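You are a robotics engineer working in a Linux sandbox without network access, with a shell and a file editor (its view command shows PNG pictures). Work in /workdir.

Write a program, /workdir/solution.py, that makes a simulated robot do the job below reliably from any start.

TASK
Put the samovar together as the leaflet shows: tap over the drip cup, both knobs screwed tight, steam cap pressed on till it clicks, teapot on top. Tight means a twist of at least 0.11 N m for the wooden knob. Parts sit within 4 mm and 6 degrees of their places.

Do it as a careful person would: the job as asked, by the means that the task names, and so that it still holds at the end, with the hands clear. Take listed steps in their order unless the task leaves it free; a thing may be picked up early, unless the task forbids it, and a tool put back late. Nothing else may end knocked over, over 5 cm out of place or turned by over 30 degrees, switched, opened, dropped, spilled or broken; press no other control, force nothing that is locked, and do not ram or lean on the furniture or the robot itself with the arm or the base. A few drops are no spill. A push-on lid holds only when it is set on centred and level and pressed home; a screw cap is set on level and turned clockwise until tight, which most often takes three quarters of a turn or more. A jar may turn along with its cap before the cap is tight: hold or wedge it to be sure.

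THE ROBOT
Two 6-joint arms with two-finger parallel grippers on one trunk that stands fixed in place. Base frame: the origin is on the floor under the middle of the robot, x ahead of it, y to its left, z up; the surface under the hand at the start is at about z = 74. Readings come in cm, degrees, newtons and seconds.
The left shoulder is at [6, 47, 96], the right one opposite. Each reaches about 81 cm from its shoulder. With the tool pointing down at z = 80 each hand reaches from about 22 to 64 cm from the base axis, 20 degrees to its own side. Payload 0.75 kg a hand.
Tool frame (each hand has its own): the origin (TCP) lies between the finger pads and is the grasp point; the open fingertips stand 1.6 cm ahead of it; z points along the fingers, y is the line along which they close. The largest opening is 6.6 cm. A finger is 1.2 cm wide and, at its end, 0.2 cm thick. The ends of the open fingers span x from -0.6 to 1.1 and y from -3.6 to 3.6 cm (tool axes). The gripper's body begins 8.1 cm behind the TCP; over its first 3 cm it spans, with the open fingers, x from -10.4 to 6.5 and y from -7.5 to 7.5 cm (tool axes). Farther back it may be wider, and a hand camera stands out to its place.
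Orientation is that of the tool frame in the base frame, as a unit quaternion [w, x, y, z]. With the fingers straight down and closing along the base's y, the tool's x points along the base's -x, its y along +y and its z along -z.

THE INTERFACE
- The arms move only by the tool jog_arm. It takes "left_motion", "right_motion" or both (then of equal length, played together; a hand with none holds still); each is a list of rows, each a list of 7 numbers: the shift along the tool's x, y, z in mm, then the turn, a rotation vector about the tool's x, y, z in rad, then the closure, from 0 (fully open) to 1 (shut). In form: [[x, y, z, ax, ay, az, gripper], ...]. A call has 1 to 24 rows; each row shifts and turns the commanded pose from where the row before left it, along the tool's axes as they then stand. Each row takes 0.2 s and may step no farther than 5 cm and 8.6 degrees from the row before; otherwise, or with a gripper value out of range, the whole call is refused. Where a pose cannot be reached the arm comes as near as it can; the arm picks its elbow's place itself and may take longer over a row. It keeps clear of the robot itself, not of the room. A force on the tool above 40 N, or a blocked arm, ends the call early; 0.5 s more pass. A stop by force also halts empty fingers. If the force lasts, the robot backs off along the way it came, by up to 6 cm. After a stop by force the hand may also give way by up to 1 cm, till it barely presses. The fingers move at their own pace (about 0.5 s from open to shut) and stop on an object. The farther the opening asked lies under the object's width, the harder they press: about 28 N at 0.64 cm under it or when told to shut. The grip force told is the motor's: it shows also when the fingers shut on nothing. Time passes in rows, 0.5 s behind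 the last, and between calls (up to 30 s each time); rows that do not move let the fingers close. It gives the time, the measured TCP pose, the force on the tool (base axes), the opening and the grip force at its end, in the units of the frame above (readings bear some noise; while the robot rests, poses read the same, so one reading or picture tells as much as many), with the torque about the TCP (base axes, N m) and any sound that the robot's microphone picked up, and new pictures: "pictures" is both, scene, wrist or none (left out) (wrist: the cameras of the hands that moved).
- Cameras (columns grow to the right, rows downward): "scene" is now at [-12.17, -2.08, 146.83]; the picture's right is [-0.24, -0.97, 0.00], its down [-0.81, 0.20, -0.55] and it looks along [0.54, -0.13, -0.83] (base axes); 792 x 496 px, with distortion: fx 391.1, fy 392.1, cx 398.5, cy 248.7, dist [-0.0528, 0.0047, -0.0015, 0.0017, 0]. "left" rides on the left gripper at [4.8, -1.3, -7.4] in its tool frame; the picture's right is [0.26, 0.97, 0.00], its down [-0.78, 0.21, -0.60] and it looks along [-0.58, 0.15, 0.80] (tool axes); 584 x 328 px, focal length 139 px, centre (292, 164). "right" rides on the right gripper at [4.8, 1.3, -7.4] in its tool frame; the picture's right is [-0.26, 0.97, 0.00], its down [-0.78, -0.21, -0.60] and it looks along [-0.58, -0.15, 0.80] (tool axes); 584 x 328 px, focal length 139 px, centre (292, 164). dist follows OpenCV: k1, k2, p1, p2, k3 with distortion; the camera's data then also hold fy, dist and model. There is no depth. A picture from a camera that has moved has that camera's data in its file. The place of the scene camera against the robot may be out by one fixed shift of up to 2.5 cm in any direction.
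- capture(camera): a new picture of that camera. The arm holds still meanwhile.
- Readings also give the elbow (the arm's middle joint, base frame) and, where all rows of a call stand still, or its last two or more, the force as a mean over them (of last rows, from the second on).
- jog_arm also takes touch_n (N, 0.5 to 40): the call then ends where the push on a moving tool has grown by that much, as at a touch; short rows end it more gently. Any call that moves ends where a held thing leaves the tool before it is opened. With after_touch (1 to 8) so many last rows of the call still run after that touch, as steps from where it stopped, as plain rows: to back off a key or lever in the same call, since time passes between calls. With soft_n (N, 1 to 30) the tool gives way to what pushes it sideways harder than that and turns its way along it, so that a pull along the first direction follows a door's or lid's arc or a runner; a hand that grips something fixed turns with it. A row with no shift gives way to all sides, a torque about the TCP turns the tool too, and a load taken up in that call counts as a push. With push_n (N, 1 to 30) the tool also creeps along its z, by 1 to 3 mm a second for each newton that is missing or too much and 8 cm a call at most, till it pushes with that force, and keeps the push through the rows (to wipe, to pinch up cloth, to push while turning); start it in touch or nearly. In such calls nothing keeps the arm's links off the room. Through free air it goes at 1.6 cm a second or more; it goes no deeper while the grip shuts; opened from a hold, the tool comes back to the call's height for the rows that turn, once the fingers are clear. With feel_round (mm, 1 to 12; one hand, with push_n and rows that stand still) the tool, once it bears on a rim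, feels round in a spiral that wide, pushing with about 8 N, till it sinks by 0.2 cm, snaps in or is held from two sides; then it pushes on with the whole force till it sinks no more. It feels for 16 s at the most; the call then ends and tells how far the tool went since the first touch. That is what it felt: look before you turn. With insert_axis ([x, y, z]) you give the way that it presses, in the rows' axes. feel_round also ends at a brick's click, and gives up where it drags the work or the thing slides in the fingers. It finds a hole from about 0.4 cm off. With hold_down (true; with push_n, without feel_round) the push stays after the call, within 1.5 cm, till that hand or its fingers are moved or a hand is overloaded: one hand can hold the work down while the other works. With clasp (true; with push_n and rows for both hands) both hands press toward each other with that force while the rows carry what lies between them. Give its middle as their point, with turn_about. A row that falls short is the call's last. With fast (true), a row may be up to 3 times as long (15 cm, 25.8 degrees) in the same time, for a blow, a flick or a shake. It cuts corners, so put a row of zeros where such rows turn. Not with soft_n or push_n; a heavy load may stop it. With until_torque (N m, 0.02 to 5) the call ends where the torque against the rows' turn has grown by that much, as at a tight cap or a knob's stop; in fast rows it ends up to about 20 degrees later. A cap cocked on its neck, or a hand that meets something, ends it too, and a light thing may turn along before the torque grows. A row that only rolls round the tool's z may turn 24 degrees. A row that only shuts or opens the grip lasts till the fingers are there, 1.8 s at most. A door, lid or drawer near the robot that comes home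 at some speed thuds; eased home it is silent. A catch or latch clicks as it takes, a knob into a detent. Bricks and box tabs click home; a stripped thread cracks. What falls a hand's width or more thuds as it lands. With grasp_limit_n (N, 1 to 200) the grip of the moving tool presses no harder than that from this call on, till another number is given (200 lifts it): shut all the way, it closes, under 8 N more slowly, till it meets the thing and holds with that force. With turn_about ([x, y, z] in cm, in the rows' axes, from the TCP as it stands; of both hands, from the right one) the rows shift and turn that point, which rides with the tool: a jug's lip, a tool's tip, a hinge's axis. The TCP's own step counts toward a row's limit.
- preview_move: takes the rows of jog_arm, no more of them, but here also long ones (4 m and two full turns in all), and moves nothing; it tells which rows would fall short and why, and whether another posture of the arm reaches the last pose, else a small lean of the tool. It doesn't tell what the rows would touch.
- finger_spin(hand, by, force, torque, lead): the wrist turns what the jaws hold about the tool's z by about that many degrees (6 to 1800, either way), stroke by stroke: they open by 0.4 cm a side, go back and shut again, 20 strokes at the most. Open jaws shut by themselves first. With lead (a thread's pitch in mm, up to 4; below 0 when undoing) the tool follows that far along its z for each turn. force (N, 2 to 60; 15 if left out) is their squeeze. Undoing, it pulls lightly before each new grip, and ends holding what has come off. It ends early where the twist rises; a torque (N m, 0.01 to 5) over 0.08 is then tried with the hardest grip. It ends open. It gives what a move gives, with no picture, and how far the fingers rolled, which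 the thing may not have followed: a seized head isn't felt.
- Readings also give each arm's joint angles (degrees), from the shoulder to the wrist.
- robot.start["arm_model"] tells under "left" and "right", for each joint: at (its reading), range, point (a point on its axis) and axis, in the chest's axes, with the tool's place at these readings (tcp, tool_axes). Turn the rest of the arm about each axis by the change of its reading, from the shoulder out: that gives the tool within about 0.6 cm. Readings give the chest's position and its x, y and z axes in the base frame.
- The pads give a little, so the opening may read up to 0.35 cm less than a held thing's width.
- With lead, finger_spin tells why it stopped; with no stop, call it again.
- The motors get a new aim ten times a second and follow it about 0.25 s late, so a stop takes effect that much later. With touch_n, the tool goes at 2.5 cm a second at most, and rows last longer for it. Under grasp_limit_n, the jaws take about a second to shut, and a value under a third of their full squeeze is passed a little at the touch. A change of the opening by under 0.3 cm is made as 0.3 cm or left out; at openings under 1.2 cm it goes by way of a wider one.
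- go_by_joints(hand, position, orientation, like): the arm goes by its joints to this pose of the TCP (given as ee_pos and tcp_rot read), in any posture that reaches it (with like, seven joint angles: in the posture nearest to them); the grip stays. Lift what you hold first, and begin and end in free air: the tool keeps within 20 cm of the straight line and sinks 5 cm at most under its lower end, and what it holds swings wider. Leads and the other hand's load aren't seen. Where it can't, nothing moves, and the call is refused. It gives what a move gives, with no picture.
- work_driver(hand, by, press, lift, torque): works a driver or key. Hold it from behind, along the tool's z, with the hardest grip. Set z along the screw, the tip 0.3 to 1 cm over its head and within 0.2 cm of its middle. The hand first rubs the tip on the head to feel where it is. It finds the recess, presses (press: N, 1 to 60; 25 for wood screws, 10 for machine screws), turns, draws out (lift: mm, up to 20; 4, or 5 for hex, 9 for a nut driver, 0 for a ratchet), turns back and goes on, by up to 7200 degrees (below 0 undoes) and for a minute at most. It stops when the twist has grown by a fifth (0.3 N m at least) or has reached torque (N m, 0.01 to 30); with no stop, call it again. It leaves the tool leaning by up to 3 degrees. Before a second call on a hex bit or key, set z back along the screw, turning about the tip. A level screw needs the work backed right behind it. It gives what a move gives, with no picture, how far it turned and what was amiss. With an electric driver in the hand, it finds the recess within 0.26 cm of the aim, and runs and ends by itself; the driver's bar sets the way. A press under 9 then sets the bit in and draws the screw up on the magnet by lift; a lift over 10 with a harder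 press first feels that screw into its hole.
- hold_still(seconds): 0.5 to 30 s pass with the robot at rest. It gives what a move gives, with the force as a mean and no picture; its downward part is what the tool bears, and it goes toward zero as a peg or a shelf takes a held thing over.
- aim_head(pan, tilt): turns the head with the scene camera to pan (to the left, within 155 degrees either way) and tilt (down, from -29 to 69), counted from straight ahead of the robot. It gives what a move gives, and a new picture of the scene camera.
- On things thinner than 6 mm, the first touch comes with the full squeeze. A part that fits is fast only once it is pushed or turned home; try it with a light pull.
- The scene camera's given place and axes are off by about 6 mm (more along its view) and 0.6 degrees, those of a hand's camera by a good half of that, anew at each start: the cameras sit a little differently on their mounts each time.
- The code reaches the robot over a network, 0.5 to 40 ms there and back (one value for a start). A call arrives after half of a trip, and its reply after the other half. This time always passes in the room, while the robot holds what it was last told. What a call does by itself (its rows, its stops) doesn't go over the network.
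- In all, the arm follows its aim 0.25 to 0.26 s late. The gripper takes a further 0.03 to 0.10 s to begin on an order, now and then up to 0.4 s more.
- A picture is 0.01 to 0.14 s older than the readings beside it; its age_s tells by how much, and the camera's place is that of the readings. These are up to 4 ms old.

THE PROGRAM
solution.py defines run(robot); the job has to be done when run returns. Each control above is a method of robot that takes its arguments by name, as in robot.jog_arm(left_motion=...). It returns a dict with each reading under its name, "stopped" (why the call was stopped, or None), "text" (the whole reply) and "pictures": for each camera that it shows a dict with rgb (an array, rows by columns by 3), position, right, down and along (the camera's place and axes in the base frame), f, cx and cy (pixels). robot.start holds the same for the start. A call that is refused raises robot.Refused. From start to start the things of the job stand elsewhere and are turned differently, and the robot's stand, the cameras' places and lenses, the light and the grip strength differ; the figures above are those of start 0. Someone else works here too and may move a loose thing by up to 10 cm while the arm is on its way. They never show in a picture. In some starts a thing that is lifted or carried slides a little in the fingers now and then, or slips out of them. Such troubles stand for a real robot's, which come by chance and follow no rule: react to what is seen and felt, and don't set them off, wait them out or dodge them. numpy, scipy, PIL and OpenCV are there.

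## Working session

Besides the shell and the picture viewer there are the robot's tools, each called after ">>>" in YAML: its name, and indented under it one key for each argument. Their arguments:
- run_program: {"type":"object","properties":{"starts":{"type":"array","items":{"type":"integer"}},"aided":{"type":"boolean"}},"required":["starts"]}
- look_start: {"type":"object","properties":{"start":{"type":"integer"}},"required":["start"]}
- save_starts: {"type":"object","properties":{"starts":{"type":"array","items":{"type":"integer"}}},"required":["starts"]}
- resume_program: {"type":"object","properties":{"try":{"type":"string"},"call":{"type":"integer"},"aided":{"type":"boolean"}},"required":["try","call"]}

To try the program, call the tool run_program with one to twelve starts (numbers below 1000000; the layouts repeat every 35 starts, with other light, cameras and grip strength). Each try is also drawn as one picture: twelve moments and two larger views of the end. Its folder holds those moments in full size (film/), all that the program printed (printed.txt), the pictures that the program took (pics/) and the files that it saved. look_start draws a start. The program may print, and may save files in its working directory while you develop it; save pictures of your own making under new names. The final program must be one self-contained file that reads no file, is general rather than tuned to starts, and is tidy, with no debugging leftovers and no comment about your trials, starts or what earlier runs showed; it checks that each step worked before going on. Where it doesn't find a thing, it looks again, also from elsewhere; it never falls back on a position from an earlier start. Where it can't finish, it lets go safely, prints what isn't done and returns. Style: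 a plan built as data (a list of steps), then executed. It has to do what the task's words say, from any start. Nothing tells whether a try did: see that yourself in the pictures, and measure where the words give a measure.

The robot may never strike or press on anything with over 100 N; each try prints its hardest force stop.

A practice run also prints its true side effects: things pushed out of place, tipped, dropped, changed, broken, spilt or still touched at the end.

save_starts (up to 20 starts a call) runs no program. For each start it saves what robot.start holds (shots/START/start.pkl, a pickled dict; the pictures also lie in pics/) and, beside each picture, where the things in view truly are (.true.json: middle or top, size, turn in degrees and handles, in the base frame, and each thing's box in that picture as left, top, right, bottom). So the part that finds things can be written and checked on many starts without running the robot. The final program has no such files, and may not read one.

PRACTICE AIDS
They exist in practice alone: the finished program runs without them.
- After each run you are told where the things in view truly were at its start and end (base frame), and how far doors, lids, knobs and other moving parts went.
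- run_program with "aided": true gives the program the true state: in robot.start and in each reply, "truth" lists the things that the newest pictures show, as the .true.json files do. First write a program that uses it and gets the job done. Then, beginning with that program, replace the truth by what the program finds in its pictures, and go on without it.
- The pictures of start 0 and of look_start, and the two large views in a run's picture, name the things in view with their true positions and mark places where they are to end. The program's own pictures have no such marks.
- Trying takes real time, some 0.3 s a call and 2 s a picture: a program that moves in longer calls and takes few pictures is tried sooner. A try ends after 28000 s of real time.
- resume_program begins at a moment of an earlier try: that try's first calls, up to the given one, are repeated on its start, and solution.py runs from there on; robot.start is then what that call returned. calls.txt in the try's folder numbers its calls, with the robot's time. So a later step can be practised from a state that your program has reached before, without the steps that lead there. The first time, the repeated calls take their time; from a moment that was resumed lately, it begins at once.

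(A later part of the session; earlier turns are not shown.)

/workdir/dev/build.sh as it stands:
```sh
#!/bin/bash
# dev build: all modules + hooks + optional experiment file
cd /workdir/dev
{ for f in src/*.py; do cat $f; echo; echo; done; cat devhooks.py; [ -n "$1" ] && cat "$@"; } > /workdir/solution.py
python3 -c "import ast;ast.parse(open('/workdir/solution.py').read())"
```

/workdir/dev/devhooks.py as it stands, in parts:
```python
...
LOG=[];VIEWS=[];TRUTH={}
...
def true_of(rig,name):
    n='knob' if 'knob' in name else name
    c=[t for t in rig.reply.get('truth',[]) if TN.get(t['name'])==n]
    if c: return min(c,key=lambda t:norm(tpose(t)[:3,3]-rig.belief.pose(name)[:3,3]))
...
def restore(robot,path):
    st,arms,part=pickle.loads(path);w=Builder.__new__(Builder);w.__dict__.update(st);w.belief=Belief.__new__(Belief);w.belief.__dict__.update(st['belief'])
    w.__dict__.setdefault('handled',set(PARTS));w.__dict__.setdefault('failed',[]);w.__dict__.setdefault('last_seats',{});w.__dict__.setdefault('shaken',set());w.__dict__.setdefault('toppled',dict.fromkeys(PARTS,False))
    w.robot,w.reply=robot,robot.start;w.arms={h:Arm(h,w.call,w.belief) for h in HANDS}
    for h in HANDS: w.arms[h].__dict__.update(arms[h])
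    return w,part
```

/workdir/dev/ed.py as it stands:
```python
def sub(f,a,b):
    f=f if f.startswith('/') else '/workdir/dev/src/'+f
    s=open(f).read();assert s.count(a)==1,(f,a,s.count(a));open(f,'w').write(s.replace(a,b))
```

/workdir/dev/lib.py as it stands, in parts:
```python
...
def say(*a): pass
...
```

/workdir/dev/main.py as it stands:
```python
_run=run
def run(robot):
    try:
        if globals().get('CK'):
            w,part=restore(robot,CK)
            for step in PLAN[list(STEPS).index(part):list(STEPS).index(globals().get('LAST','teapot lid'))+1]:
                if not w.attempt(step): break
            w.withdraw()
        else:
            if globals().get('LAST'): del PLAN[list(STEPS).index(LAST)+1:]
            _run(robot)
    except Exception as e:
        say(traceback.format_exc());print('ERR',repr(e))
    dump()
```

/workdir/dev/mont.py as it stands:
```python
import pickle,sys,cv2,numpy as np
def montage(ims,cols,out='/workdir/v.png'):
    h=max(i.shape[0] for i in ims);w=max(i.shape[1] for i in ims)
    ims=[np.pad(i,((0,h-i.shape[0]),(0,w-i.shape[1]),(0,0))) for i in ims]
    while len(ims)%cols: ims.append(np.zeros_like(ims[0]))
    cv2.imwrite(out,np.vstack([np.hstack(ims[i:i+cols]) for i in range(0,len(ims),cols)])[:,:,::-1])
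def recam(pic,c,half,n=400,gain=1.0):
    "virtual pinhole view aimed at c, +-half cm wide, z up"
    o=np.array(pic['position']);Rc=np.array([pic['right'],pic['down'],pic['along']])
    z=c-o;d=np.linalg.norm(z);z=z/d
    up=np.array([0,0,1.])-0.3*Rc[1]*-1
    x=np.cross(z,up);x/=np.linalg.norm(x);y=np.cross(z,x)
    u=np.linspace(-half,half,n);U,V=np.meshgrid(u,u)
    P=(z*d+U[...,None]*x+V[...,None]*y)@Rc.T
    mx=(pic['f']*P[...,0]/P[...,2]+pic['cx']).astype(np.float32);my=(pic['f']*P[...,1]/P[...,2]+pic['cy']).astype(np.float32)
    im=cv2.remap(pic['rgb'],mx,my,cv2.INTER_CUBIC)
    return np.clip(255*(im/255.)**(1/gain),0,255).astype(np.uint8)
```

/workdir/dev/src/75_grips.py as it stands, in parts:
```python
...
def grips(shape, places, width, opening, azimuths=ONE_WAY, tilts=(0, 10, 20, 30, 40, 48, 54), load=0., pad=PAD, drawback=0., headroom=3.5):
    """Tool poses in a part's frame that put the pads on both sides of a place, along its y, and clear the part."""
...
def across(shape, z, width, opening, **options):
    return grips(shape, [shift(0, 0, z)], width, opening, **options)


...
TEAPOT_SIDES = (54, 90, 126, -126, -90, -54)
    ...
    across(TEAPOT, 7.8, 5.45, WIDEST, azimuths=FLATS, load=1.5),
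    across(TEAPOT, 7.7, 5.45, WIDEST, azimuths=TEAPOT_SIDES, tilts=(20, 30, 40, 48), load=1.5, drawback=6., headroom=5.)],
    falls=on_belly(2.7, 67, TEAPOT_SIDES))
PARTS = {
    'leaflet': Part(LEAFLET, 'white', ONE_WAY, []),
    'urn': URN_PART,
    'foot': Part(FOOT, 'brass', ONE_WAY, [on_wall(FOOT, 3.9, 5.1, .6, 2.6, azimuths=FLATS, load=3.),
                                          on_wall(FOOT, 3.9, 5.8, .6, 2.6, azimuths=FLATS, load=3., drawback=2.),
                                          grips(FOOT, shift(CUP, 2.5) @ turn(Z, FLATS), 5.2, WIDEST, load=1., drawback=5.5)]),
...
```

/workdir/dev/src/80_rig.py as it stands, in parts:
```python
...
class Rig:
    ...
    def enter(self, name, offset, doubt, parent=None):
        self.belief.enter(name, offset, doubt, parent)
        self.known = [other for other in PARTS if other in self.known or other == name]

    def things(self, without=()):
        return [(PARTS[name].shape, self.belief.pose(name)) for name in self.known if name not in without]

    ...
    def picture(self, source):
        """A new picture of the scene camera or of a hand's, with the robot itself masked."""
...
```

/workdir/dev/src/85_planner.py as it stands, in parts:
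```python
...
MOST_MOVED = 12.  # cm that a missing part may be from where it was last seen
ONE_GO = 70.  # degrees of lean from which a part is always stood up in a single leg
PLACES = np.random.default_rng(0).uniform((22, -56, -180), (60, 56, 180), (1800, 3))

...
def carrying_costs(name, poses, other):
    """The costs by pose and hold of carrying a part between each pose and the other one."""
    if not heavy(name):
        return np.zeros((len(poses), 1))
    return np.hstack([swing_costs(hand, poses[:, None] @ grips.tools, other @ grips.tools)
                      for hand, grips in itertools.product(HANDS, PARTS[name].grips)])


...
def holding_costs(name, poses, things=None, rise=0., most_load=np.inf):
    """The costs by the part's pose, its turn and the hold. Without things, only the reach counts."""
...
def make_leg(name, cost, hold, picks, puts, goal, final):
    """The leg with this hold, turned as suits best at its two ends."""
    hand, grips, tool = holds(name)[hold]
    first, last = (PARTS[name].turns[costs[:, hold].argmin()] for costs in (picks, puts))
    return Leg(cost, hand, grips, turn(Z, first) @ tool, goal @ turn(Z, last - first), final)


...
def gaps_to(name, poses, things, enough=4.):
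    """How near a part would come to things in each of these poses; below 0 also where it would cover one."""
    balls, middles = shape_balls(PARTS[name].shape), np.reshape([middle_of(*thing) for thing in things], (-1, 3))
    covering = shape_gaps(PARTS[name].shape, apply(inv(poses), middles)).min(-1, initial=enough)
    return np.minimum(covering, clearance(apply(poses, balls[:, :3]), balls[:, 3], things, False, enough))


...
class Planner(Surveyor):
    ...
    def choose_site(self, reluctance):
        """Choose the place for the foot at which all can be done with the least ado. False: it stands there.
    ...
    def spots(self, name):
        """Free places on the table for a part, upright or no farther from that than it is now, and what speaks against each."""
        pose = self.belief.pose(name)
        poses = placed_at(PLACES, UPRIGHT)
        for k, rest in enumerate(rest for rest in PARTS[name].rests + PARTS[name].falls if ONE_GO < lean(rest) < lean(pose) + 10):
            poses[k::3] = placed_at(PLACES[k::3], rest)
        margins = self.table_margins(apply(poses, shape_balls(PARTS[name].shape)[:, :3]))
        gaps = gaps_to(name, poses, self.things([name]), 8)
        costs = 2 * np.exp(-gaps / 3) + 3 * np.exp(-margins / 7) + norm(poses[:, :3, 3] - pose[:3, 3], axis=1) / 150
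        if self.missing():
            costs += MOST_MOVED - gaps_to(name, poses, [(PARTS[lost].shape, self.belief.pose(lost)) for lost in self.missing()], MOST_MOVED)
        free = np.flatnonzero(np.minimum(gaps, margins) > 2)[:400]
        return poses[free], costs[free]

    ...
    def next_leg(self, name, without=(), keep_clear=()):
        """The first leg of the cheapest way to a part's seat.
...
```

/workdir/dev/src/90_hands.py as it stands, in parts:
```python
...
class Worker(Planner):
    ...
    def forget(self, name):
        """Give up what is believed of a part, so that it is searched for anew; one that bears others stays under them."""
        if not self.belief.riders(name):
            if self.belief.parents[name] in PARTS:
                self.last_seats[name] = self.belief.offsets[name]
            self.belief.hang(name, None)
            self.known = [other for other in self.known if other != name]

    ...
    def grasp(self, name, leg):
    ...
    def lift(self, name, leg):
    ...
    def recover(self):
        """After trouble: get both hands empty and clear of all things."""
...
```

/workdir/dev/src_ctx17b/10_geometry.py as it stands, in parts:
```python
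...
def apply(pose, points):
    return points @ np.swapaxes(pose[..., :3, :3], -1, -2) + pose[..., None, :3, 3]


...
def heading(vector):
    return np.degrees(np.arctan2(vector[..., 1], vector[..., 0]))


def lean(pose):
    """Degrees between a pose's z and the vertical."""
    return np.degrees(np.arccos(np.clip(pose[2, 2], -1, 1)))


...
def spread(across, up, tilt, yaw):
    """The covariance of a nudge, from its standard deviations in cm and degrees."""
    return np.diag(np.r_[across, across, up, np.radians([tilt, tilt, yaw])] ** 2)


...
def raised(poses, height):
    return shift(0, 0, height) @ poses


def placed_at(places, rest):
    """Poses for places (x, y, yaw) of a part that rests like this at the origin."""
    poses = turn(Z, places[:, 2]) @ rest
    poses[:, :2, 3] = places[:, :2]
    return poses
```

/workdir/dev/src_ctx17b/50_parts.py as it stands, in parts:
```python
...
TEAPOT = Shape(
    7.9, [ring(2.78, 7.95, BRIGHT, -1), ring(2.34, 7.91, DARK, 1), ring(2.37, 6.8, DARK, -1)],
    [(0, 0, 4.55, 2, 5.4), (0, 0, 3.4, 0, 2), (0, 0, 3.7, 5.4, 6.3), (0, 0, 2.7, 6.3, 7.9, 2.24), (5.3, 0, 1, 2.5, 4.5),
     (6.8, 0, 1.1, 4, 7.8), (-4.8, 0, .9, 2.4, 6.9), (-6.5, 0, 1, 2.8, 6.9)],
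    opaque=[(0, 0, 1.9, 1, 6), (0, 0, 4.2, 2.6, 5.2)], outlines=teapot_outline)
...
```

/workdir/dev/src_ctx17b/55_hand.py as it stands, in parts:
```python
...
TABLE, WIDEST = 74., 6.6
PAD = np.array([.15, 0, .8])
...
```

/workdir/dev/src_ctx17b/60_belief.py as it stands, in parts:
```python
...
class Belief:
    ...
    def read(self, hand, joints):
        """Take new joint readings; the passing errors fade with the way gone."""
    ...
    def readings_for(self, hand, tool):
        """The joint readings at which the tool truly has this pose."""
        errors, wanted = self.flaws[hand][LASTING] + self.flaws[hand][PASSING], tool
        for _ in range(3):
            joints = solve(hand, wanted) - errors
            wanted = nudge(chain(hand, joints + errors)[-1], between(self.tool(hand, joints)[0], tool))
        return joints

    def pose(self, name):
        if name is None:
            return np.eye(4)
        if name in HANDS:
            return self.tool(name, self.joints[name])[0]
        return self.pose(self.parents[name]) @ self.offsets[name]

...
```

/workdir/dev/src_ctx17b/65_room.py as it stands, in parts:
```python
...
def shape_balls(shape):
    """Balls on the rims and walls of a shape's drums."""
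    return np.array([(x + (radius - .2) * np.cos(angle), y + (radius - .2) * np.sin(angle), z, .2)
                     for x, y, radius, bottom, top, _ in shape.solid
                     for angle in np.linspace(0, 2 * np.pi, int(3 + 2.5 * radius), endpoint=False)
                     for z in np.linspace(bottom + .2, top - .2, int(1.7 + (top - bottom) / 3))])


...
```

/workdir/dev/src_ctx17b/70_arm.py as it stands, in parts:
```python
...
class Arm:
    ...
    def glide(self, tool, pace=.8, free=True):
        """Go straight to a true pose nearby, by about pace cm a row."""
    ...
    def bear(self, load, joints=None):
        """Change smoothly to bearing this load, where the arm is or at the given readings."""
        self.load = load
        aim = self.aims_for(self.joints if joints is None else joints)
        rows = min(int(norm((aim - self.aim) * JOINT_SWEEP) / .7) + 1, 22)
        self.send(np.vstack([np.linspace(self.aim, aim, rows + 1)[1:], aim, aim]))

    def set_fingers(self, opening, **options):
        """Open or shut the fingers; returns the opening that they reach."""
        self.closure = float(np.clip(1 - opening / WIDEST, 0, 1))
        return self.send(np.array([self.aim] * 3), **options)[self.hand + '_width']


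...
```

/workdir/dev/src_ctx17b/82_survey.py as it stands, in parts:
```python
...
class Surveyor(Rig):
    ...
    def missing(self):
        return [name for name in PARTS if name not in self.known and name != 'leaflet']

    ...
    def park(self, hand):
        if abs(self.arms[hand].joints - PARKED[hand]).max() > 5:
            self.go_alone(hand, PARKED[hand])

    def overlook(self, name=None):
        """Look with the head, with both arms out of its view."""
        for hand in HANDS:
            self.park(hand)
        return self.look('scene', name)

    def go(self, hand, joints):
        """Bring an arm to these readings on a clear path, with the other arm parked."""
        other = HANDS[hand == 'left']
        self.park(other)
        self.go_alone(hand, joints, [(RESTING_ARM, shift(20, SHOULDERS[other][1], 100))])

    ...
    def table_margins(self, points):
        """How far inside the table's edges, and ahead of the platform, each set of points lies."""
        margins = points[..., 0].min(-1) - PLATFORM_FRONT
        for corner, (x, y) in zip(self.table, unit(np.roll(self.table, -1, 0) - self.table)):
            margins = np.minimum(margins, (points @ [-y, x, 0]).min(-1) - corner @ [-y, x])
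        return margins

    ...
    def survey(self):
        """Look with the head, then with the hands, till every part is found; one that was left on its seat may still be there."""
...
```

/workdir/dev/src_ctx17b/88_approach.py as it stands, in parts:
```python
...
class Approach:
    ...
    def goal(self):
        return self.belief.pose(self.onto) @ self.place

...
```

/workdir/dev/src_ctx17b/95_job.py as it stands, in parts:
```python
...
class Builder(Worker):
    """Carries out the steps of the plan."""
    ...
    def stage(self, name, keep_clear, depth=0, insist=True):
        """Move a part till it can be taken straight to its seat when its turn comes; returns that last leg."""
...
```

```bash
cd /workdir/dev; cat > tq7.py <<'E'
exec(open('lib.py').read())
import re,time
class R: pass
rng=np.random.default_rng(1)
for run,name in (('060_start272','teapot'),('060_start275','teapot'),('060_start272','urn'),('060_start275','urn')):
    d=f'/workdir/runs/{run}'
    n=[re.match(r'\[(\d+)',l).group(1) for l in open(d+'/say.txt') if f'STEP {name} t' in l][0]
    R.start={'left_width':6.6,'right_width':6.6}
    w,part=restore(R,open(f'{d}/ck{n}.pkl','rb').read())
    k=0
    while k<8:
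        rest=PARTS[name].falls[rng.integers(6)]
        p=placed_at(np.array([[rng.uniform(28,55),rng.uniform(-35,35),rng.uniform(-180,180)]]),rest)[0]
        if gaps_to(name,p[None],w.things([name]))[0]<1: continue
        k+=1
        w.enter(name,p,spread(.1,.03,.2,.1));w.toppled[name]=True;print(run,name,p[:3,3].round(),round(heading(p[:3,2])),end=': ')
        for j in range(4):
            t=time.time();leg=w.next_leg(name)
            if np.isinf(leg.cost): print('   none',end='');break
            print(' |',leg.hand,round(leg.cost,1),leg.final,leg.goal[:3,3].round(),round(lean(leg.goal)),round(180-lean(w.belief.pose(name)@leg.grip)),round(180-lean(leg.goal@leg.grip)),end='')
            if leg.final: break
            w.enter(name,leg.goal,spread(.1,.03,.2,.1));w.toppled[name]=False
        print()
E
time python3 tq7.py
```

```text
060_start272 teapot [ 54. -25.  77.] 162:  | right 18.8 False [ 54. -20.  74.] 0 27 40 | right 1.1 True [37.  2. 98.] 0 30 30
060_start272 teapot [ 43. -33.  77.] 91:  | right 18.6 False [ 52. -30.  74.] 0 27 40 | right 1.0 True [37.  2. 98.] 0 30 30
060_start272 teapot [ 43. -12.  77.] 104:    none
060_start272 teapot [ 40. -26.  77.] -35:  | right 18.5 False [ 50. -27.  74.] 0 37 30 | right 0.9 True [37.  2. 98.] 0 30 30
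060_start272 teapot [ 33. -17.  77.] 90:    none
060_start272 teapot [41. 34. 77.] 166:    none
060_start272 teapot [45. 19. 77.] 41:  | left 18.2 False [57. 30. 74.] 0 27 40 | left 0.6 True [37.  2. 98.] 0 20 20
060_start272 teapot [30. 10. 77.] 127:    none
060_start275 teapot [35. 24. 77.] 3:  | left 17.9 False [49. 28. 74.] 0 37 30 | left 0.3 True [34.  6. 98.] 0 10 10
060_start275 teapot [46. 20. 77.] -111:    none
060_start275 teapot [ 50. -22.  77.] -151:  | right 19.3 False [ 54. -20.  74.] 0 19 48 | right 1.2 True [34.  6. 98.] 0 30 30
060_start275 teapot [51. 26. 77.] -10:    none
060_start275 teapot [ 35. -35.  77.] 52:  | right 18.6 False [ 46. -34.  74.] 0 37 30 | right 1.2 True [34.  6. 98.] 0 30 30
060_start275 teapot [ 51. -15.  77.] -103:  | right 18.9 False [ 52. -14.  74.] 0 37 30 | right 1.2 True [34.  6. 98.] 0 30 30
060_start275 teapot [45. 21. 77.] 167:  | left 21.1 False [57. 30. 74.] 0 27 40 | left 0.3 True [34.  6. 98.] 0 10 10
060_start275 teapot [41. 28. 77.] -28:  | left 18.1 False [49. 36. 74.] 0 27 40 | left 0.3 True [34.  6. 98.] 0 10 10
060_start272 urn [50. 27. 76.] 58:    none
060_start272 urn [48. 11. 76.] -25:    none
060_start272 urn [51.  9. 76.] 112:  | left 7.0 False [54. 36. 74.] 0 23 20 | left 1.5 True [37.  2. 79.] 0 30 30
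060_start272 urn [44. 24. 76.] 82:  | left 6.9 False [51. 38. 74.] 0 23 20 | left 1.4 True [37.  2. 79.] 0 30 30
060_start272 urn [49. 18. 76.] 35:    none
060_start272 urn [53. 13. 76.] 0:    none
060_start272 urn [45. 14. 76.] 8:    none
060_start272 urn [55. 18. 76.] -50:    none
060_start275 urn [50.  9. 76.] -49:    none
060_start275 urn [ 41. -26.  76.] -100:  | right 13.3 False [ 38. -26.  74.] 0 23 20 | right 5.5 True [34.  6. 79.] 0 48 48
060_start275 urn [51. 16. 76.] 37:    none
060_start275 urn [54.  3. 76.] 99:    none
060_start275 urn [ 36. -28.  76.] 87:  | right 13.4 False [ 38. -26.  74.] 0 13 30 | right 5.5 True [34.  6. 79.] 0 48 48
060_start275 urn [54. 18. 76.] -58:    none
060_start275 urn [ 39. -29.  76.] 154:  | right 13.4 False [ 38. -26.  74.] 0 33 10 | right 5.5 True [34.  6. 79.] 0 48 48
060_start275 urn [ 45. -27.  76.] -139:  | right 14.1 False [ 38. -26.  74.] 0 33 10 | right 5.5 True [34.  6. 79.] 0 48 48
real	0m22.885s
user	0m38.120s
sys	0m1.818s
```

```bash
cd /workdir/dev; cat > topple.py <<'E'
def _run(robot):
    w=Builder(robot);w.survey();w.choose_site(5);RNG=np.random.default_rng(int(robot.start['left_ee_pos'][0]*100))
    def state(name):
        w.picture('scene');t=true_of(w,name);return len(LOG),t and (t['centre'],t['tilt'],t['yaw'])
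    for name in ('teapot','urn','teapot'):
        laid=False
        for tries in range(6):
            try:
                w.recover()
                if w.missing(): w.survey()
                if not laid and not w.toppled[name]:
                    picks=holding_costs(name,w.belief.pose(name)[None],w.things([name]))[0]
                    P=np.concatenate([placed_at(PLACES[k::6],f) for k,f in enumerate(PARTS[name].falls)])
                    P=P[(gaps_to(name,P,w.things([name]),8)>3)&(w.table_margins(apply(P,shape_balls(PARTS[name].shape)[:,:3]))>5)]
                    if not len(P): print('no room',name);break
                    c=(holding_costs(name,P)[:,0]+picks[0]+carrying_costs(name,P,w.belief.pose(name)[None])).min(1);P=P[np.argsort(c+RNG.uniform(0,4,len(c)))[:10]]
                    puts=holding_costs(name,P,w.things([name]));c=puts[:,0]+picks[0]+carrying_costs(name,P,w.belief.pose(name)[None])
                    if np.isinf(c.min()): print('cannot lay',name);break
                    r=np.flatnonzero(np.isfinite(c.min(1)))[0];leg=make_leg(name,0,c[r].argmin(),picks,puts[r],P[r],False)
                    w.grasp(name,leg);w.lift(name,leg);arm=w.arms[leg.hand]
                    w.go(leg.hand,w.belief.readings_for(leg.hand,raised(leg.goal@leg.grip,3)));arm.glide(raised(leg.goal@leg.grip,.8))
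                    laid=True;arm.set_fingers(6.6);w.held=None;w.belief.loads[leg.hand]=0;arm.bear(0);w.forget(name)
                    arm.glide(raised(arm.tool,8),free=False);w.park(leg.hand);print('LAID',name,state(name));say('LAID',name)
                    w.survey()
                print(' believed',round(lean(w.belief.pose(name))));leg=w.stage(name,[]);w.overlook();print('STOOD',name,state(name),round(heading(w.belief.pose(name)[:3,0])))
                break
            except Trouble as e:
                say('TROUBLE',e);print(len(LOG),e)
        else: return
E
cp topple.py last.py; ./build.sh main.py last.py; echo ok
```

```text
ok
```

>>> run_program:
  starts: [279,280,281,282,283,284]
  aided: true

```text
start 279: the program ran to its end; ended at 318 s after 149 calls; force stops 0; side effects: none; picture: runs/061_start279/film.png
truly, at the start (base frame, cm): samovar foot middle [41.2, 10.5, 77.1], turned -95.0 degrees; ash pan middle [27.1, -8.8, 75.0], turned -89.0 degrees; iron grate middle [34.5, -18.8, 75.4], turned -115.0 degrees; samovar urn middle [61.4, 41.1, 82.9], turned -97.0 degrees; ring lid middle [54.8, -9.7, 75.7], turned -109.0 degrees; samovar crown middle [54.9, -27.5, 76.2], turned 120.0 degrees; small teapot middle [39.7, -40.6, 77.9], turned -70.0 degrees; small teapot lid middle [24.3, -23.3, 75.6], turned -92.0 degrees; tap key middle [30.2, 48.7, 77.1], turned -125.0 degrees; wooden knob middle [25.2, 0.0, 75.2], turned -92.0 degrees; wooden knob middle [63.8, 8.2, 75.2], turned -57.0 degrees; steam cap middle [34.6, 20.3, 75.0], turned 1.0 degrees; key block middle [30.0, 41.0, 75.1], turned -90.0 degrees
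truly, at the end (base frame, cm): samovar foot middle [41.2, 10.5, 77.1], turned -95.0 degrees; ash pan middle [27.1, -8.8, 75.0], turned -89.0 degrees; iron grate middle [34.5, -18.8, 75.4], turned -115.0 degrees; samovar urn middle [53.6, 50.0, 82.9], turned 74.0 degrees; ring lid middle [54.8, -9.7, 75.7], turned -109.0 degrees; samovar crown middle [54.9, -27.5, 76.2], turned 120.0 degrees; small teapot middle [40.8, -34.8, 77.9], turned 113.0 degrees; small teapot lid middle [24.3, -23.3, 75.6], turned -92.0 degrees; tap key middle [30.2, 48.7, 77.1], turned -125.0 degrees; wooden knob middle [25.2, 0.0, 75.2], turned -92.0 degrees; wooden knob middle [63.8, 8.2, 75.2], turned -57.0 degrees; steam cap middle [34.6, 20.3, 75.0], turned 1.0 degrees; key block middle [30.0, 41.0, 75.1], turned -90.0 degrees
LAID teapot (39, ([38.0, -39.3, 78.2], 67, 51.0))
 believed 67
STOOD teapot (70, ([42.1, -37.2, 77.9], 0, 3.0)) 3
LAID urn (93, ([53.6, 50.0, 82.9], 0, 74.0))
 believed 0
STOOD urn (96, ([53.6, 50.0, 82.9], 0, 74.0)) 74
LAID teapot (118, ([38.4, -43.9, 78.1], 67, -124.0))
 believed 67
STOOD teapot (149, ([40.8, -34.8, 77.9], 0, 113.0)) 113

start 280: the program ran to its end; ended at 231 s after 117 calls; force stops 0; side effects: none; picture: runs/061_start280/film.png
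truly, at the start (base frame, cm): samovar foot middle [43.6, -3.5, 77.1], turned -94.0 degrees; ash pan middle [33.3, -17.0, 75.0], turned 45.0 degrees; iron grate middle [34.0, -26.5, 75.4], turned -90.0 degrees; samovar urn middle [64.2, 21.4, 82.9], turned 72.0 degrees; ring lid middle [49.3, -22.4, 75.7], turned -106.0 degrees; samovar crown middle [54.1, -45.6, 76.2], turned -54.0 degrees; small teapot middle [36.0, -52.8, 77.9], turned -168.0 degrees; small teapot lid middle [24.9, -34.7, 75.6], turned 122.0 degrees; tap key middle [39.6, 27.8, 77.1], turned 54.0 degrees; wooden knob middle [33.3, 9.0, 75.2], turned 133.0 degrees; wooden knob middle [26.3, -10.9, 75.2], turned 72.0 degrees; steam cap middle [62.4, -2.8, 75.0], turned 96.0 degrees; key block middle [30.0, 31.0, 75.1], turned -90.0 degrees
truly, at the end (base frame, cm): samovar foot middle [43.6, -3.5, 77.1], turned -94.0 degrees; ash pan middle [33.3, -17.0, 75.0], turned 45.0 degrees; iron grate middle [34.0, -26.5, 75.4], turned -90.0 degrees; samovar urn middle [64.2, 21.4, 82.9], turned 72.0 degrees; ring lid middle [49.3, -22.4, 75.7], turned -106.0 degrees; samovar crown middle [54.1, -45.6, 76.2], turned -54.0 degrees; small teapot middle [41.1, -40.6, 77.9], turned 119.0 degrees; small teapot lid middle [24.9, -34.7, 75.6], turned 122.0 degrees; tap key middle [39.6, 27.8, 77.1], turned 54.0 degrees; wooden knob middle [33.3, 9.0, 75.2], turned 133.0 degrees; wooden knob middle [26.3, -10.9, 75.2], turned 72.0 degrees; steam cap middle [62.4, -2.8, 75.0], turned 96.0 degrees; key block middle [30.0, 31.0, 75.1], turned -90.0 degrees
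LAID teapot (36, ([39.7, -37.8, 78.2], 67, -161.0))
 believed 67
STOOD teapot (65, ([39.0, -46.9, 77.9], 0, -64.0)) -64
cannot lay urn
LAID teapot (84, ([40.4, -40.4, 78.2], 67, -140.0))
 believed 67
STOOD teapot (117, ([41.1, -40.6, 77.9], 0, 119.0)) 118

start 281: the program ran to its end; ended at 341 s after 177 calls; force stops 0; side effects: none; picture: runs/061_start281/film.png
truly, at the start (base frame, cm): samovar foot middle [56.6, 9.0, 77.1], turned -105.0 degrees; ash pan middle [46.3, -10.1, 75.0], turned -101.0 degrees; iron grate middle [37.5, -10.1, 75.4], turned 163.0 degrees; samovar urn middle [55.9, 36.1, 82.9], turned 89.0 degrees; ring lid middle [60.8, -11.8, 75.7], turned -173.0 degrees; samovar crown middle [65.1, -36.5, 76.2], turned -162.0 degrees; small teapot middle [43.6, -43.8, 77.9], turned -88.0 degrees; small teapot lid middle [46.1, -27.1, 75.6], turned -70.0 degrees; tap key middle [39.6, 45.5, 77.1], turned -66.0 degrees; wooden knob middle [35.0, 14.5, 75.2], turned -108.0 degrees; wooden knob middle [35.7, 51.8, 75.2], turned -8.0 degrees; steam cap middle [56.1, -23.8, 75.0], turned -2.0 degrees; key block middle [40.0, 41.0, 75.1], turned -90.0 degrees
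truly, at the end (base frame, cm): samovar foot middle [56.6, 9.0, 77.1], turned -105.0 degrees; ash pan middle [46.3, -10.1, 75.0], turned -101.0 degrees; iron grate middle [37.5, -10.1, 75.4], turned 163.0 degrees; samovar urn middle [51.5, 43.1, 82.9], turned -142.0 degrees; ring lid middle [60.8, -11.8, 75.7], turned -173.0 degrees; samovar crown middle [65.1, -36.5, 76.2], turned -162.0 degrees; small teapot middle [52.8, -39.1, 77.9], turned -36.0 degrees; small teapot lid middle [46.1, -27.1, 75.6], turned -70.0 degrees; tap key middle [39.6, 45.5, 77.1], turned -66.0 degrees; wooden knob middle [35.0, 14.5, 75.2], turned -108.0 degrees; wooden knob middle [35.7, 51.8, 75.2], turned -8.0 degrees; steam cap middle [56.1, -23.8, 75.0], turned -2.0 degrees; key block middle [40.0, 41.0, 75.1], turned -90.0 degrees
LAID teapot (36, ([50.3, -39.0, 78.2], 67, -126.0))
 believed 67
STOOD teapot (67, ([52.5, -39.2, 77.9], 0, -36.0)) -36
LAID urn (89, ([46.6, 33.2, 82.9], 0, 102.0))
 believed 0
STOOD urn (122, ([51.5, 43.1, 82.9], 0, -142.0)) -142
LAID teapot (147, ([40.8, -41.7, 78.2], 67, -118.0))
 believed 67
STOOD teapot (177, ([52.8, -39.1, 77.9], 0, -36.0)) 144

start 282: the program ran to its end; ended at 368 s after 186 calls; force stops 0; side effects: none; picture: runs/061_start282/film.png
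truly, at the start (base frame, cm): samovar foot middle [49.6, -2.6, 77.1], turned -88.0 degrees; ash pan middle [32.8, -11.9, 75.0], turned 178.0 degrees; iron grate middle [36.8, -23.7, 75.4], turned -104.0 degrees; samovar urn middle [50.0, 19.9, 82.9], turned -12.0 degrees; ring lid middle [50.8, -21.4, 75.7], turned -88.0 degrees; samovar crown middle [54.7, -38.9, 76.2], turned -33.0 degrees; small teapot middle [33.4, -41.8, 77.9], turned -105.0 degrees; small teapot lid middle [25.4, -24.1, 75.6], turned 157.0 degrees; tap key middle [29.8, 22.7, 77.1], turned 121.0 degrees; wooden knob middle [22.4, -5.9, 75.2], turned -169.0 degrees; wooden knob middle [30.1, 10.4, 75.2], turned 43.0 degrees; steam cap middle [24.3, -13.5, 75.0], turned 35.0 degrees; key block middle [30.0, 31.0, 75.1], turned -90.0 degrees
truly, at the end (base frame, cm): samovar foot middle [49.6, -2.6, 77.1], turned -88.0 degrees; ash pan middle [32.8, -11.9, 75.0], turned 178.0 degrees; iron grate middle [36.8, -23.7, 75.4], turned -104.0 degrees; samovar urn middle [49.7, 35.2, 82.9], turned 28.0 degrees; ring lid middle [50.8, -21.4, 75.7], turned -88.0 degrees; samovar crown middle [54.7, -38.9, 76.2], turned -33.0 degrees; small teapot middle [39.9, -46.8, 77.9], turned -64.0 degrees; small teapot lid middle [25.4, -24.1, 75.6], turned 157.0 degrees; tap key middle [29.8, 22.7, 77.1], turned 121.0 degrees; wooden knob middle [22.4, -5.9, 75.2], turned -169.0 degrees; wooden knob middle [30.1, 10.4, 75.2], turned 43.0 degrees; steam cap middle [24.3, -13.5, 75.0], turned 35.0 degrees; key block middle [30.0, 31.0, 75.1], turned -90.0 degrees
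LAID teapot (36, ([41.6, -48.0, 78.2], 67, -34.0))
 believed 67
STOOD teapot (64, ([39.8, -46.9, 77.9], 0, -63.0)) -64
LAID urn (87, ([57.4, 33.9, 82.9], 0, 120.0))
 believed 0
STOOD urn (121, ([49.7, 35.2, 82.9], 0, 28.0)) 28
134 the right arm was stopped: stopped in row 5 (right hand): the held thing left the tool; the commanded pose is now the measured one
LAID teapot (158, ([45.8, -53.7, 78.1], 67, -40.0))
 believed 67
STOOD teapot (186, ([39.9, -46.8, 77.9], 0, -64.0)) -63

start 283: the program ran to its end; ended at 194 s after 92 calls; force stops 0; side effects: none; picture: runs/061_start283/film.png
truly, at the start (base frame, cm): samovar foot middle [46.6, -2.3, 77.1], turned -112.0 degrees; ash pan middle [39.5, -17.6, 75.0], turned -112.0 degrees; iron grate middle [36.6, -27.4, 75.4], turned 103.0 degrees; samovar urn middle [60.1, 28.1, 82.9], turned -149.0 degrees; ring lid middle [54.3, -26.5, 75.7], turned 95.0 degrees; samovar crown middle [53.2, -44.4, 76.2], turned -100.0 degrees; small teapot middle [38.5, -47.0, 77.9], turned -74.0 degrees; small teapot lid middle [27.2, -16.3, 75.6], turned 125.0 degrees; tap key middle [36.4, 11.7, 77.1], turned -43.0 degrees; wooden knob middle [33.6, 21.5, 75.2], turned 122.0 degrees; wooden knob middle [28.7, 18.6, 75.2], turned 63.0 degrees; steam cap middle [29.6, -4.7, 75.0], turned -16.0 degrees; key block middle [30.0, 31.0, 75.1], turned -90.0 degrees
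truly, at the end (base frame, cm): samovar foot middle [46.6, -2.3, 77.1], turned -112.0 degrees; ash pan middle [39.5, -17.6, 75.0], turned -112.0 degrees; iron grate middle [36.6, -27.4, 75.4], turned 103.0 degrees; samovar urn middle [60.1, 28.1, 82.9], turned -149.0 degrees; ring lid middle [54.3, -26.5, 75.7], turned 95.0 degrees; samovar crown middle [53.2, -44.4, 76.2], turned -100.0 degrees; small teapot middle [38.4, -43.7, 77.9], turned 109.0 degrees; small teapot lid middle [27.2, -16.3, 75.6], turned 125.0 degrees; tap key middle [36.4, 11.7, 77.1], turned -43.0 degrees; wooden knob middle [33.6, 21.5, 75.2], turned 122.0 degrees; wooden knob middle [28.7, 18.6, 75.2], turned 63.0 degrees; steam cap middle [29.6, -4.7, 75.0], turned -16.0 degrees; key block middle [30.0, 31.0, 75.1], turned -90.0 degrees
LAID teapot (37, ([49.3, -58.6, 77.9], 0, -14.0))
 believed 0
STOOD teapot (40, ([49.3, -58.6, 77.9], 0, -14.0)) -14
cannot lay urn
LAID teapot (61, ([35.0, -47.3, 78.2], 67, -32.0))
 believed 67
STOOD teapot (92, ([38.4, -43.7, 77.9], 0, 109.0)) 109

start 284: the program ran to its end; ended at 314 s after 144 calls; force stops 0; side effects: none; picture: runs/061_start284/film.png
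truly, at the start (base frame, cm): samovar foot middle [58.5, 12.5, 77.1], turned -77.0 degrees; ash pan middle [36.0, 0.6, 75.0], turned 161.0 degrees; iron grate middle [28.3, -15.7, 75.4], turned -56.0 degrees; samovar urn middle [53.6, 38.7, 82.9], turned -173.0 degrees; ring lid middle [51.8, -7.0, 75.7], turned 99.0 degrees; samovar crown middle [51.5, -24.5, 76.2], turned 113.0 degrees; small teapot middle [35.4, -31.7, 77.9], turned 117.0 degrees; small teapot lid middle [47.8, -44.4, 75.6], turned 104.0 degrees; tap key middle [32.9, 48.4, 77.1], turned 40.0 degrees; wooden knob middle [30.9, 22.3, 75.2], turned -166.0 degrees; wooden knob middle [27.7, 14.8, 75.2], turned -142.0 degrees; steam cap middle [40.8, 18.9, 75.0], turned 122.0 degrees; key block middle [30.0, 41.0, 75.1], turned -90.0 degrees
truly, at the end (base frame, cm): samovar foot middle [58.5, 12.5, 77.1], turned -77.0 degrees; ash pan middle [36.0, 0.6, 75.0], turned 161.0 degrees; iron grate middle [28.3, -15.7, 75.4], turned -56.0 degrees; samovar urn middle [50.5, 50.1, 82.9], turned -6.0 degrees; ring lid middle [51.8, -7.0, 75.7], turned 99.0 degrees; samovar crown middle [51.5, -24.5, 76.2], turned 113.0 degrees; small teapot middle [44.0, -34.7, 77.9], turned 171.0 degrees; small teapot lid middle [47.8, -44.4, 75.6], turned 104.0 degrees; tap key middle [32.9, 48.4, 77.1], turned 40.0 degrees; wooden knob middle [30.9, 22.3, 75.2], turned -166.0 degrees; wooden knob middle [27.7, 14.8, 75.2], turned -142.0 degrees; steam cap middle [40.8, 18.9, 75.0], turned 122.0 degrees; key block middle [30.0, 41.0, 75.1], turned -90.0 degrees
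LAID teapot (38, ([33.3, -41.9, 78.2], 67, -168.0))
 believed 67
STOOD teapot (69, ([44.0, -34.2, 77.9], 0, 10.0)) 10
LAID urn (91, ([50.5, 50.1, 82.9], 0, -6.0))
 believed 0
STOOD urn (94, ([50.5, 50.1, 82.9], 0, -6.0)) -6
LAID teapot (115, ([36.6, -41.0, 78.2], 67, -131.0))
 believed 67
STOOD teapot (144, ([44.0, -34.7, 77.9], 0, 171.0)) 171
```

```bash
cd /workdir/dev; awk -F'[][]' '$2>=170' /workdir/runs/061_start281/say.txt | grep -E "teapot  |twin|locate|find|turn teapot " | cut -c1-200; grep -h "twin teapot" /workdir/runs/061_start28[0234]/say.txt | tr '\n' ' ' | sed 's/ *twin teapot//g; s/\(\.[0-9]\)[0-9]*/\1/g'
```

```text
[175]    find teapot
[175]     locate 0.83 0.83 [ 52.22 -39.01  73.99]
[175]     locate 0.75 0.46 [ 53.97 -35.88  76.7 ]
[175]     locate 0.73 0.38 [ 49.64 -41.45  76.7 ]
[175]     locate 0.77 0.50 [ 49.8  -41.56  76.7 ]
[175]     locate 0.74 0.50 [ 53.46 -35.87  76.7 ]
[175]     locate 0.69 0.43 [ 53.67 -42.11  76.7 ]
[175]     locate 0.76 0.49 [ 49.67 -41.41  76.7 ]
[175]     turn teapot True -0.4
[175]     spot teapot      ok  d105 sh0.84 n198/199 sur0.0 [-0.01 -0.01  0.  ] [0.1 0.1 0. ] true-fit [ 0.56 -0.05 -0.05] yaw -180 tilt 0
[175]     twin teapot 0.1474285001570621
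[176]     turn teapot True -0.4
[176]     spot teapot      ok  d105 sh0.84 n199/198 sur0.0 [-0.    0.01  0.  ] [ 0.1  0.  -0. ] true-fit [ 0.56 -0.05 -0.05] yaw -180 tilt 0
[176]     twin teapot 2.1860514777981734
[4] 41.6 [37] 101.5 [63] 32.4 [64] 64.1 [85] 62.2 [115] 17.6 [116] 35.5 [4] 42.3 [37] 69.8 [62] 31.4 [63] 62.3 [139] 30.1 [142] 63.7 [162] 85.4 [184] 32.7 [185] 63.7 [4] 31.5 [17] 41.1 [38] 28.8 [39] 57.9 [62] 91.2 [90] 26.8 [91] 54.5 [4] 22.8 [14] 37.5 [17] 68.2 [39] 36.4 [42] 132.0 [67] 39.3 [68] 78.3 [116] 63.6 [142] 11.2 [143] 23.7 
```

```bash
cd /workdir/dev; grep -h -A0 -E "in hand|LEG teapot|LAID teapot|  down" /workdir/runs/061_start28[0124]/say.txt | cut -c1-150 | head -50; grep -n "def placed_at" -A6 src/10_geometry.py; grep -n "^TEAPOT" -A8 src/50_parts.py | head -40
```

```text
[29]   in hand [-0.18  0.05 -0.01 -0.27 -0.44 -0.23] TRUE z [76.8, 84.7] c [35.9, -52.8, 80.8] tilt 0 yaw -168.0 belief-err [ 0.96  0.01 -0.08]
--
[36] LAID teapot
--
[37] LEG teapot right cost 18.7 False [ 42. -41.  77.] -> [ 40. -47.  74.] yaw -64 lean 0 tilt 40
--
[48]   in hand [-0.01 -0.01  0.09  0.02 -0.43  0.02] TRUE z [75.5, 86.7] c [39.8, -37.8, 81.1] tilt 66 yaw -162.0 belief-err [-1.33 -4.43  0.04]
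--
[58]   down [-0.18 -0.04 -0.02 -0.01  0.44  0.05]
--
[76]   in hand [ 0.08  0.01  0.1  -0.01  0.14  0.1 ] TRUE z [76.8, 84.8] c [39.1, -46.9, 80.8] tilt 0 yaw -64.0 belief-err [ 0.91  0.01 -0.03]
--
[84] LAID teapot
--
[85] LEG teapot right cost 18.8 False [ 38. -38.  77.] -> [ 42. -41.  74.] yaw 119 lean 0 tilt 30
--
[98]   in hand [-0.03  0.06  0.15 -0.46 -0.36  0.02] TRUE z [72.2, 90.1] c [40.3, -40.4, 81.1] tilt 67 yaw -141.0 belief-err [-4.79 -0.02  0.09]
--
[109]   down [ 0.14  0.14 -0.03 -0.14  0.1  -0.26]
--
[29]   in hand [-0.07  0.   -0.02 -0.   -0.39  0.04] TRUE z [76.8, 84.8] c [43.8, -43.8, 80.8] tilt 1 yaw -88.0 belief-err [-0.45 -0.01 -0.01]
--
[36] LAID teapot
--
[37] LEG teapot right cost 19.5 False [ 53. -41.  77.] -> [ 52. -39.  74.] yaw -36 lean 0 tilt 30
--
[50]   in hand [ 0.05  0.03  0.1  -0.32 -0.12  0.18] TRUE z [75.3, 86.7] c [50.2, -39.0, 81.0] tilt 67 yaw -126.0 belief-err [ 0.36 -4.97  0.06]
--
[60]   down [-0.08  0.01 -0.01 -0.09  0.05  0.03]
--
[80]   in hand [ 0.08  0.07  0.09 -0.39  0.42 -0.46] TRUE z [77.1, 94.9] c [55.9, 36.1, 86.0] tilt 0 yaw 89.0 belief-err [-0.29 -0.24  0.04]
--
[105]   in hand [ 0.03  0.12  0.04 -0.53 -0.01 -0.28] TRUE z [77.3, 95.5] c [46.5, 33.2, 86.4] tilt 1 yaw 101.0 belief-err [-0.16 -0.42  0.02]
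--
[115]   down [ 0.06  0.03 -0.08 -0.04 -0.19 -0.17]
--
[139]   in hand [ 0.1   0.05  0.09 -0.21  0.3   0.3 ] TRUE z [76.9, 85.1] c [52.3, -39.1, 81.0] tilt 1 yaw -35.0 belief-err [-0.63 -0.08 -0.03]
--
[147] LAID teapot
--
[148] LEG teapot right cost 19.3 False [ 37. -40.  77.] -> [ 52. -39.  74.] yaw -36 lean 0 tilt 30
--
[160]   in hand [ 0.03  0.03  0.11 -0.29  0.01 -0.17] TRUE z [75.4, 86.7] c [40.7, -41.7, 81.1] tilt 67 yaw -118.0 belief-err [-5.41 -1.41  0.01]
--
[170]   down [ 0.09 -0.04 -0.04  0.25 -0.29 -0.35]
--
[28]   in hand [-0.13  0.05 -0.06 -0.42 -0.5   0.02] TRUE z [77.1, 85.0] c [33.5, -41.8, 81.1] tilt 0 yaw -105.0 belief-err [ 0.29 -0.01 -0.05]
--
[36] LAID teapot
--
90:def placed_at(places, rest):
91-    """Poses for places (x, y, yaw) of a part that rests like this at the origin."""
92-    poses = turn(Z, places[:, 2]) @ rest
93-    poses[:, :2, 3] = places[:, :2]
94-    return poses
120:TEAPOT = Shape(
121-    7.9, [ring(2.78, 7.95, BRIGHT, -1), ring(2.34, 7.91, DARK, 1), ring(2.37, 6.8, DARK, -1)],
122-    [(0, 0, 4.55, 2, 5.4), (0, 0, 3.4, 0, 2), (0, 0, 3.7, 5.4, 6.3), (0, 0, 2.7, 6.3, 7.9, 2.24), (5.3, 0, 1, 2.5, 4.5),
123-     (6.8, 0, 1.1, 4, 7.8), (-4.8, 0, .9, 2.4, 6.9), (-6.5, 0, 1, 2.8, 6.9)],
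124-    opaque=[(0, 0, 1.9, 1, 6), (0, 0, 4.2, 2.6, 5.2)], outlines=teapot_outline)
125:TEAPOT_LID = Shape(
126-    3.3, [ring(2.8, .7, BRIGHT, -1), ring(2.8, .6, BRIGHT, 1), ring(2.59, .87, LINE, 1)],
127-    [(0, 0, 2.1, 0, .6), (0, 0, 2.8, .6, 1), (0, 0, 1.8, 1, 1.5), (0, 0, .78, 1.5, 3.3)], opaque=[(0, 0, .8, 1.5, 3.3)])
128-BLOCK = Shape(
129-    2.2, [line(side @ [-a, b, 2.2], side @ [a, b, 2.2], side @ Y, WARM, -side @ Y)
130-          for side, a, b in [(turn(Z, angle)[:3, :3], *((3, 2), (2, 3))[angle // 90 % 2]) for angle in (0, 90, 180, 270)]],
131-    [(x, 0, 2.5, 0, 2.2) for x in (-1.3, 1.3)])
132-LEAFLET = Shape(
133-    27., [np.zeros((0, 13))], [(x, y, radius, bottom, top) for y, radius, bottom, top in ((0, 10.5, 0, 9), (1, 7.5, 9, 18), (2, 4.5, 18, 27))
```

```bash
cd /workdir/dev; cp -r src src_ctx18a; cat > e_.py <<'E'
from ed import sub
sub('85_planner.py',"ONE_GO = 70.  # degrees of lean from which a part is always stood up in a single leg\n","")
sub('85_planner.py','''        for k, rest in enumerate(rest for rest in PARTS[name].rests + PARTS[name].falls if ONE_GO < lean(rest) < lean(pose) + 10):
''','''        rests = [rest for rest in PARTS[name].rests + PARTS[name].falls if 45 < lean(rest) < lean(pose) + 10]
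        for k, rest in enumerate([pose] if self.toppled[name] else rests):
''')
sub('75_grips.py',"tilts=(20, 30, 40, 48), load=1.5","tilts=(20, 30, 40, 48, 60, 70, 80, 90), load=1.5")
E
python3 e_.py; cat > t_.py <<'E'
exec(open('lib.py').read())
g=PARTS['teapot'].grips[1];print(sorted(np.round([180-lean(t) for t in g.tools])))
for z in (7.3,7.5,7.7,7.8):
  for pad in (PAD,np.array([.15,0,1.]),np.array([.2,0,1.25])):
    g=across(TEAPOT,z,5.45,WIDEST,azimuths=TEAPOT_SIDES,tilts=(48,54,60,70,80,90),pad=pad);print(z,pad,np.unique(np.round([180-lean(t) for t in g.tools]),return_counts=True))
E
python3 t_.py; cat src/55_hand.py
```

```text
[np.float64(20.0), np.float64(20.0), np.float64(20.0), np.float64(20.0), np.float64(20.0), np.float64(20.0), np.float64(20.0), np.float64(20.0), np.float64(20.0), np.float64(20.0), np.float64(20.0), np.float64(20.0), np.float64(30.0), np.float64(30.0), np.float64(30.0), np.float64(30.0), np.float64(30.0), np.float64(30.0), np.float64(30.0), np.float64(30.0), np.float64(30.0), np.float64(30.0), np.float64(30.0), np.float64(30.0), np.float64(40.0), np.float64(40.0), np.float64(40.0), np.float64(40.0), np.float64(40.0), np.float64(40.0), np.float64(40.0), np.float64(40.0), np.float64(40.0), np.float64(40.0), np.float64(40.0), np.float64(40.0), np.float64(48.0), np.float64(48.0), np.float64(48.0), np.float64(48.0), np.float64(48.0), np.float64(48.0), np.float64(48.0), np.float64(48.0), np.float64(48.0), np.float64(48.0), np.float64(48.0), np.float64(48.0), np.float64(60.0), np.float64(60.0), np.float64(60.0), np.float64(60.0), np.float64(60.0), np.float64(60.0), np.float64(60.0), np.float64(60.0), np.float64(60.0), np.float64(60.0), np.float64(70.0), np.float64(70.0), np.float64(70.0), np.float64(70.0), np.float64(70.0), np.float64(70.0), np.float64(70.0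), np.float64(70.0), np.float64(80.0), np.float64(80.0), np.float64(80.0), np.float64(80.0), np.float64(90.0), np.float64(90.0), np.float64(90.0), np.float64(90.0)]
7.3 [0.15 0.   0.8 ] (array([48., 54., 60.]), array([12, 10,  8]))
7.3 [0.15 0.   1.  ] (array([48., 54., 60., 70., 80.]), array([12, 10,  8,  6,  4]))
7.3 [0.2  0.   1.25] (array([48., 54., 60., 70., 80., 90.]), array([12, 12, 10,  6,  4,  4]))
7.5 [0.15 0.   0.8 ] (array([48., 54., 60., 70., 80.]), array([12, 12, 10,  6,  2]))
7.5 [0.15 0.   1.  ] (array([48., 54., 60., 70., 80., 90.]), array([12, 12, 10,  6,  4,  2]))
7.5 [0.2  0.   1.25] (array([48., 54., 60., 70., 80., 90.]), array([12, 12, 10,  6,  4,  4]))
7.7 [0.15 0.   0.8 ] (array([48., 54., 60., 70., 80., 90.]), array([12, 12, 10,  8,  4,  4]))
7.7 [0.15 0.   1.  ] (array([48., 54., 60., 70., 80., 90.]), array([12, 12, 10,  8,  4,  4]))
7.7 [0.2  0.   1.25] (array([48., 54., 60., 70., 80., 90.]), array([12, 12, 12,  8,  6,  4]))
7.8 [0.15 0.   0.8 ] (array([48., 54., 60., 70., 80., 90.]), array([12, 12, 10,  8,  4,  4]))
7.8 [0.15 0.   1.  ] (array([48., 54., 60., 70., 80., 90.]), array([12, 12, 12,  8,  4,  4]))
7.8 [0.2  0.   1.25] (array([48., 54., 60., 70., 80., 90.]), array([12, 12, 12,  8,  6,  4]))
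# ---------------------------------------------------------------- the hand
# A finger's y is counted from its pad.

TABLE, WIDEST = 74., 6.6
PAD = np.array([.15, 0, .8])
FINGER_SECTIONS = [(1.45, -.35, .7, .3), (1., -.5, .8, .5), (.4, -.75, .95, .75), (-.4, -1, 1.15, 1.1),
                   (-1.5, -1.4, 1.4, 1.5), (-2.9, -1.9, 1.7, 2), (-4.7, -2.6, 2.7, 2.6), (-6.8, -2.6, 2.6, 2.6)]
FINGER_HULLS = [[(x, y, z) for z, xs, ys in part for x in xs for y in ys] for part in (
    [(1.65, (-.35, .7), (0, .3)), (-3.6, (-2.2, 1.85), (.4, 2.2))],
    [(-3.6, (-2.2, 1.85), (.4, 2.2)), (-4.6, (-2.7, 2.8), (.5, 2.7)), (-7, (-2.8, 2.6), (.5, 2.7))])]


def finger_shape(hand):
    """The edges that the open fingers show to their hand's camera."""
    edges = []
    for side in (1, -1):
        lines = [((-.42, .07, 1.3), (-2.64, .67, -5), (-1, -1, 0)), ((.71, .43, 1.45), (1.25, 1.33, -.9), (1, 1, .5))]
        if side == (1 if hand == 'left' else -1):
            lines.append(((.4, -.02, 1.58), (-.25, .03, 1.68), (0, -1, 1)))
        for start, end, outward in np.array(lines):
            start, end = (np.array([start, end]) + Y * WIDEST / 2) * [1, side, 1]
            edges.append(line(start, end, outward * [1, side, 1], DARK, pitch=.15))
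    return Shape(0, edges, [(0, 0, WIDEST / 2, 0, 0)])


def hand_balls(opening):
    """Balls (x, y, z, radius) in the tool's frame that cover the fingers and the gripper."""
    balls = [(x, side * (opening + thick) / 2, z, thick / 2) for z, back, front, thick in FINGER_SECTIONS
             for x in np.linspace(back + thick / 2, front - thick / 2, 3) for side in (1, -1)]
    balls += [(x, y, -10, 2.4) for x in (-8.5, -5.3, -2, 1.3, 4.6) for y in (-5.8, -2, 2, 5.8)]
    return np.array(balls + [(4.8, 0, -8.2, 2.6), (0, 0, -14, 5), (0, 0, -19, 5)])


def arm_balls(hand, joints, balls):
    """Middles and radii of the balls that ride on the tool and of those that cover the forearm."""
    frames = chain(hand, joints)
    forearm = apply(frames[2], np.outer(np.linspace(0, FOREARM, 7), Z))
    return np.concatenate([apply(frames[-1], balls[:, :3]), forearm], -2), np.r_[balls[:, 3], [5] * 7]
```

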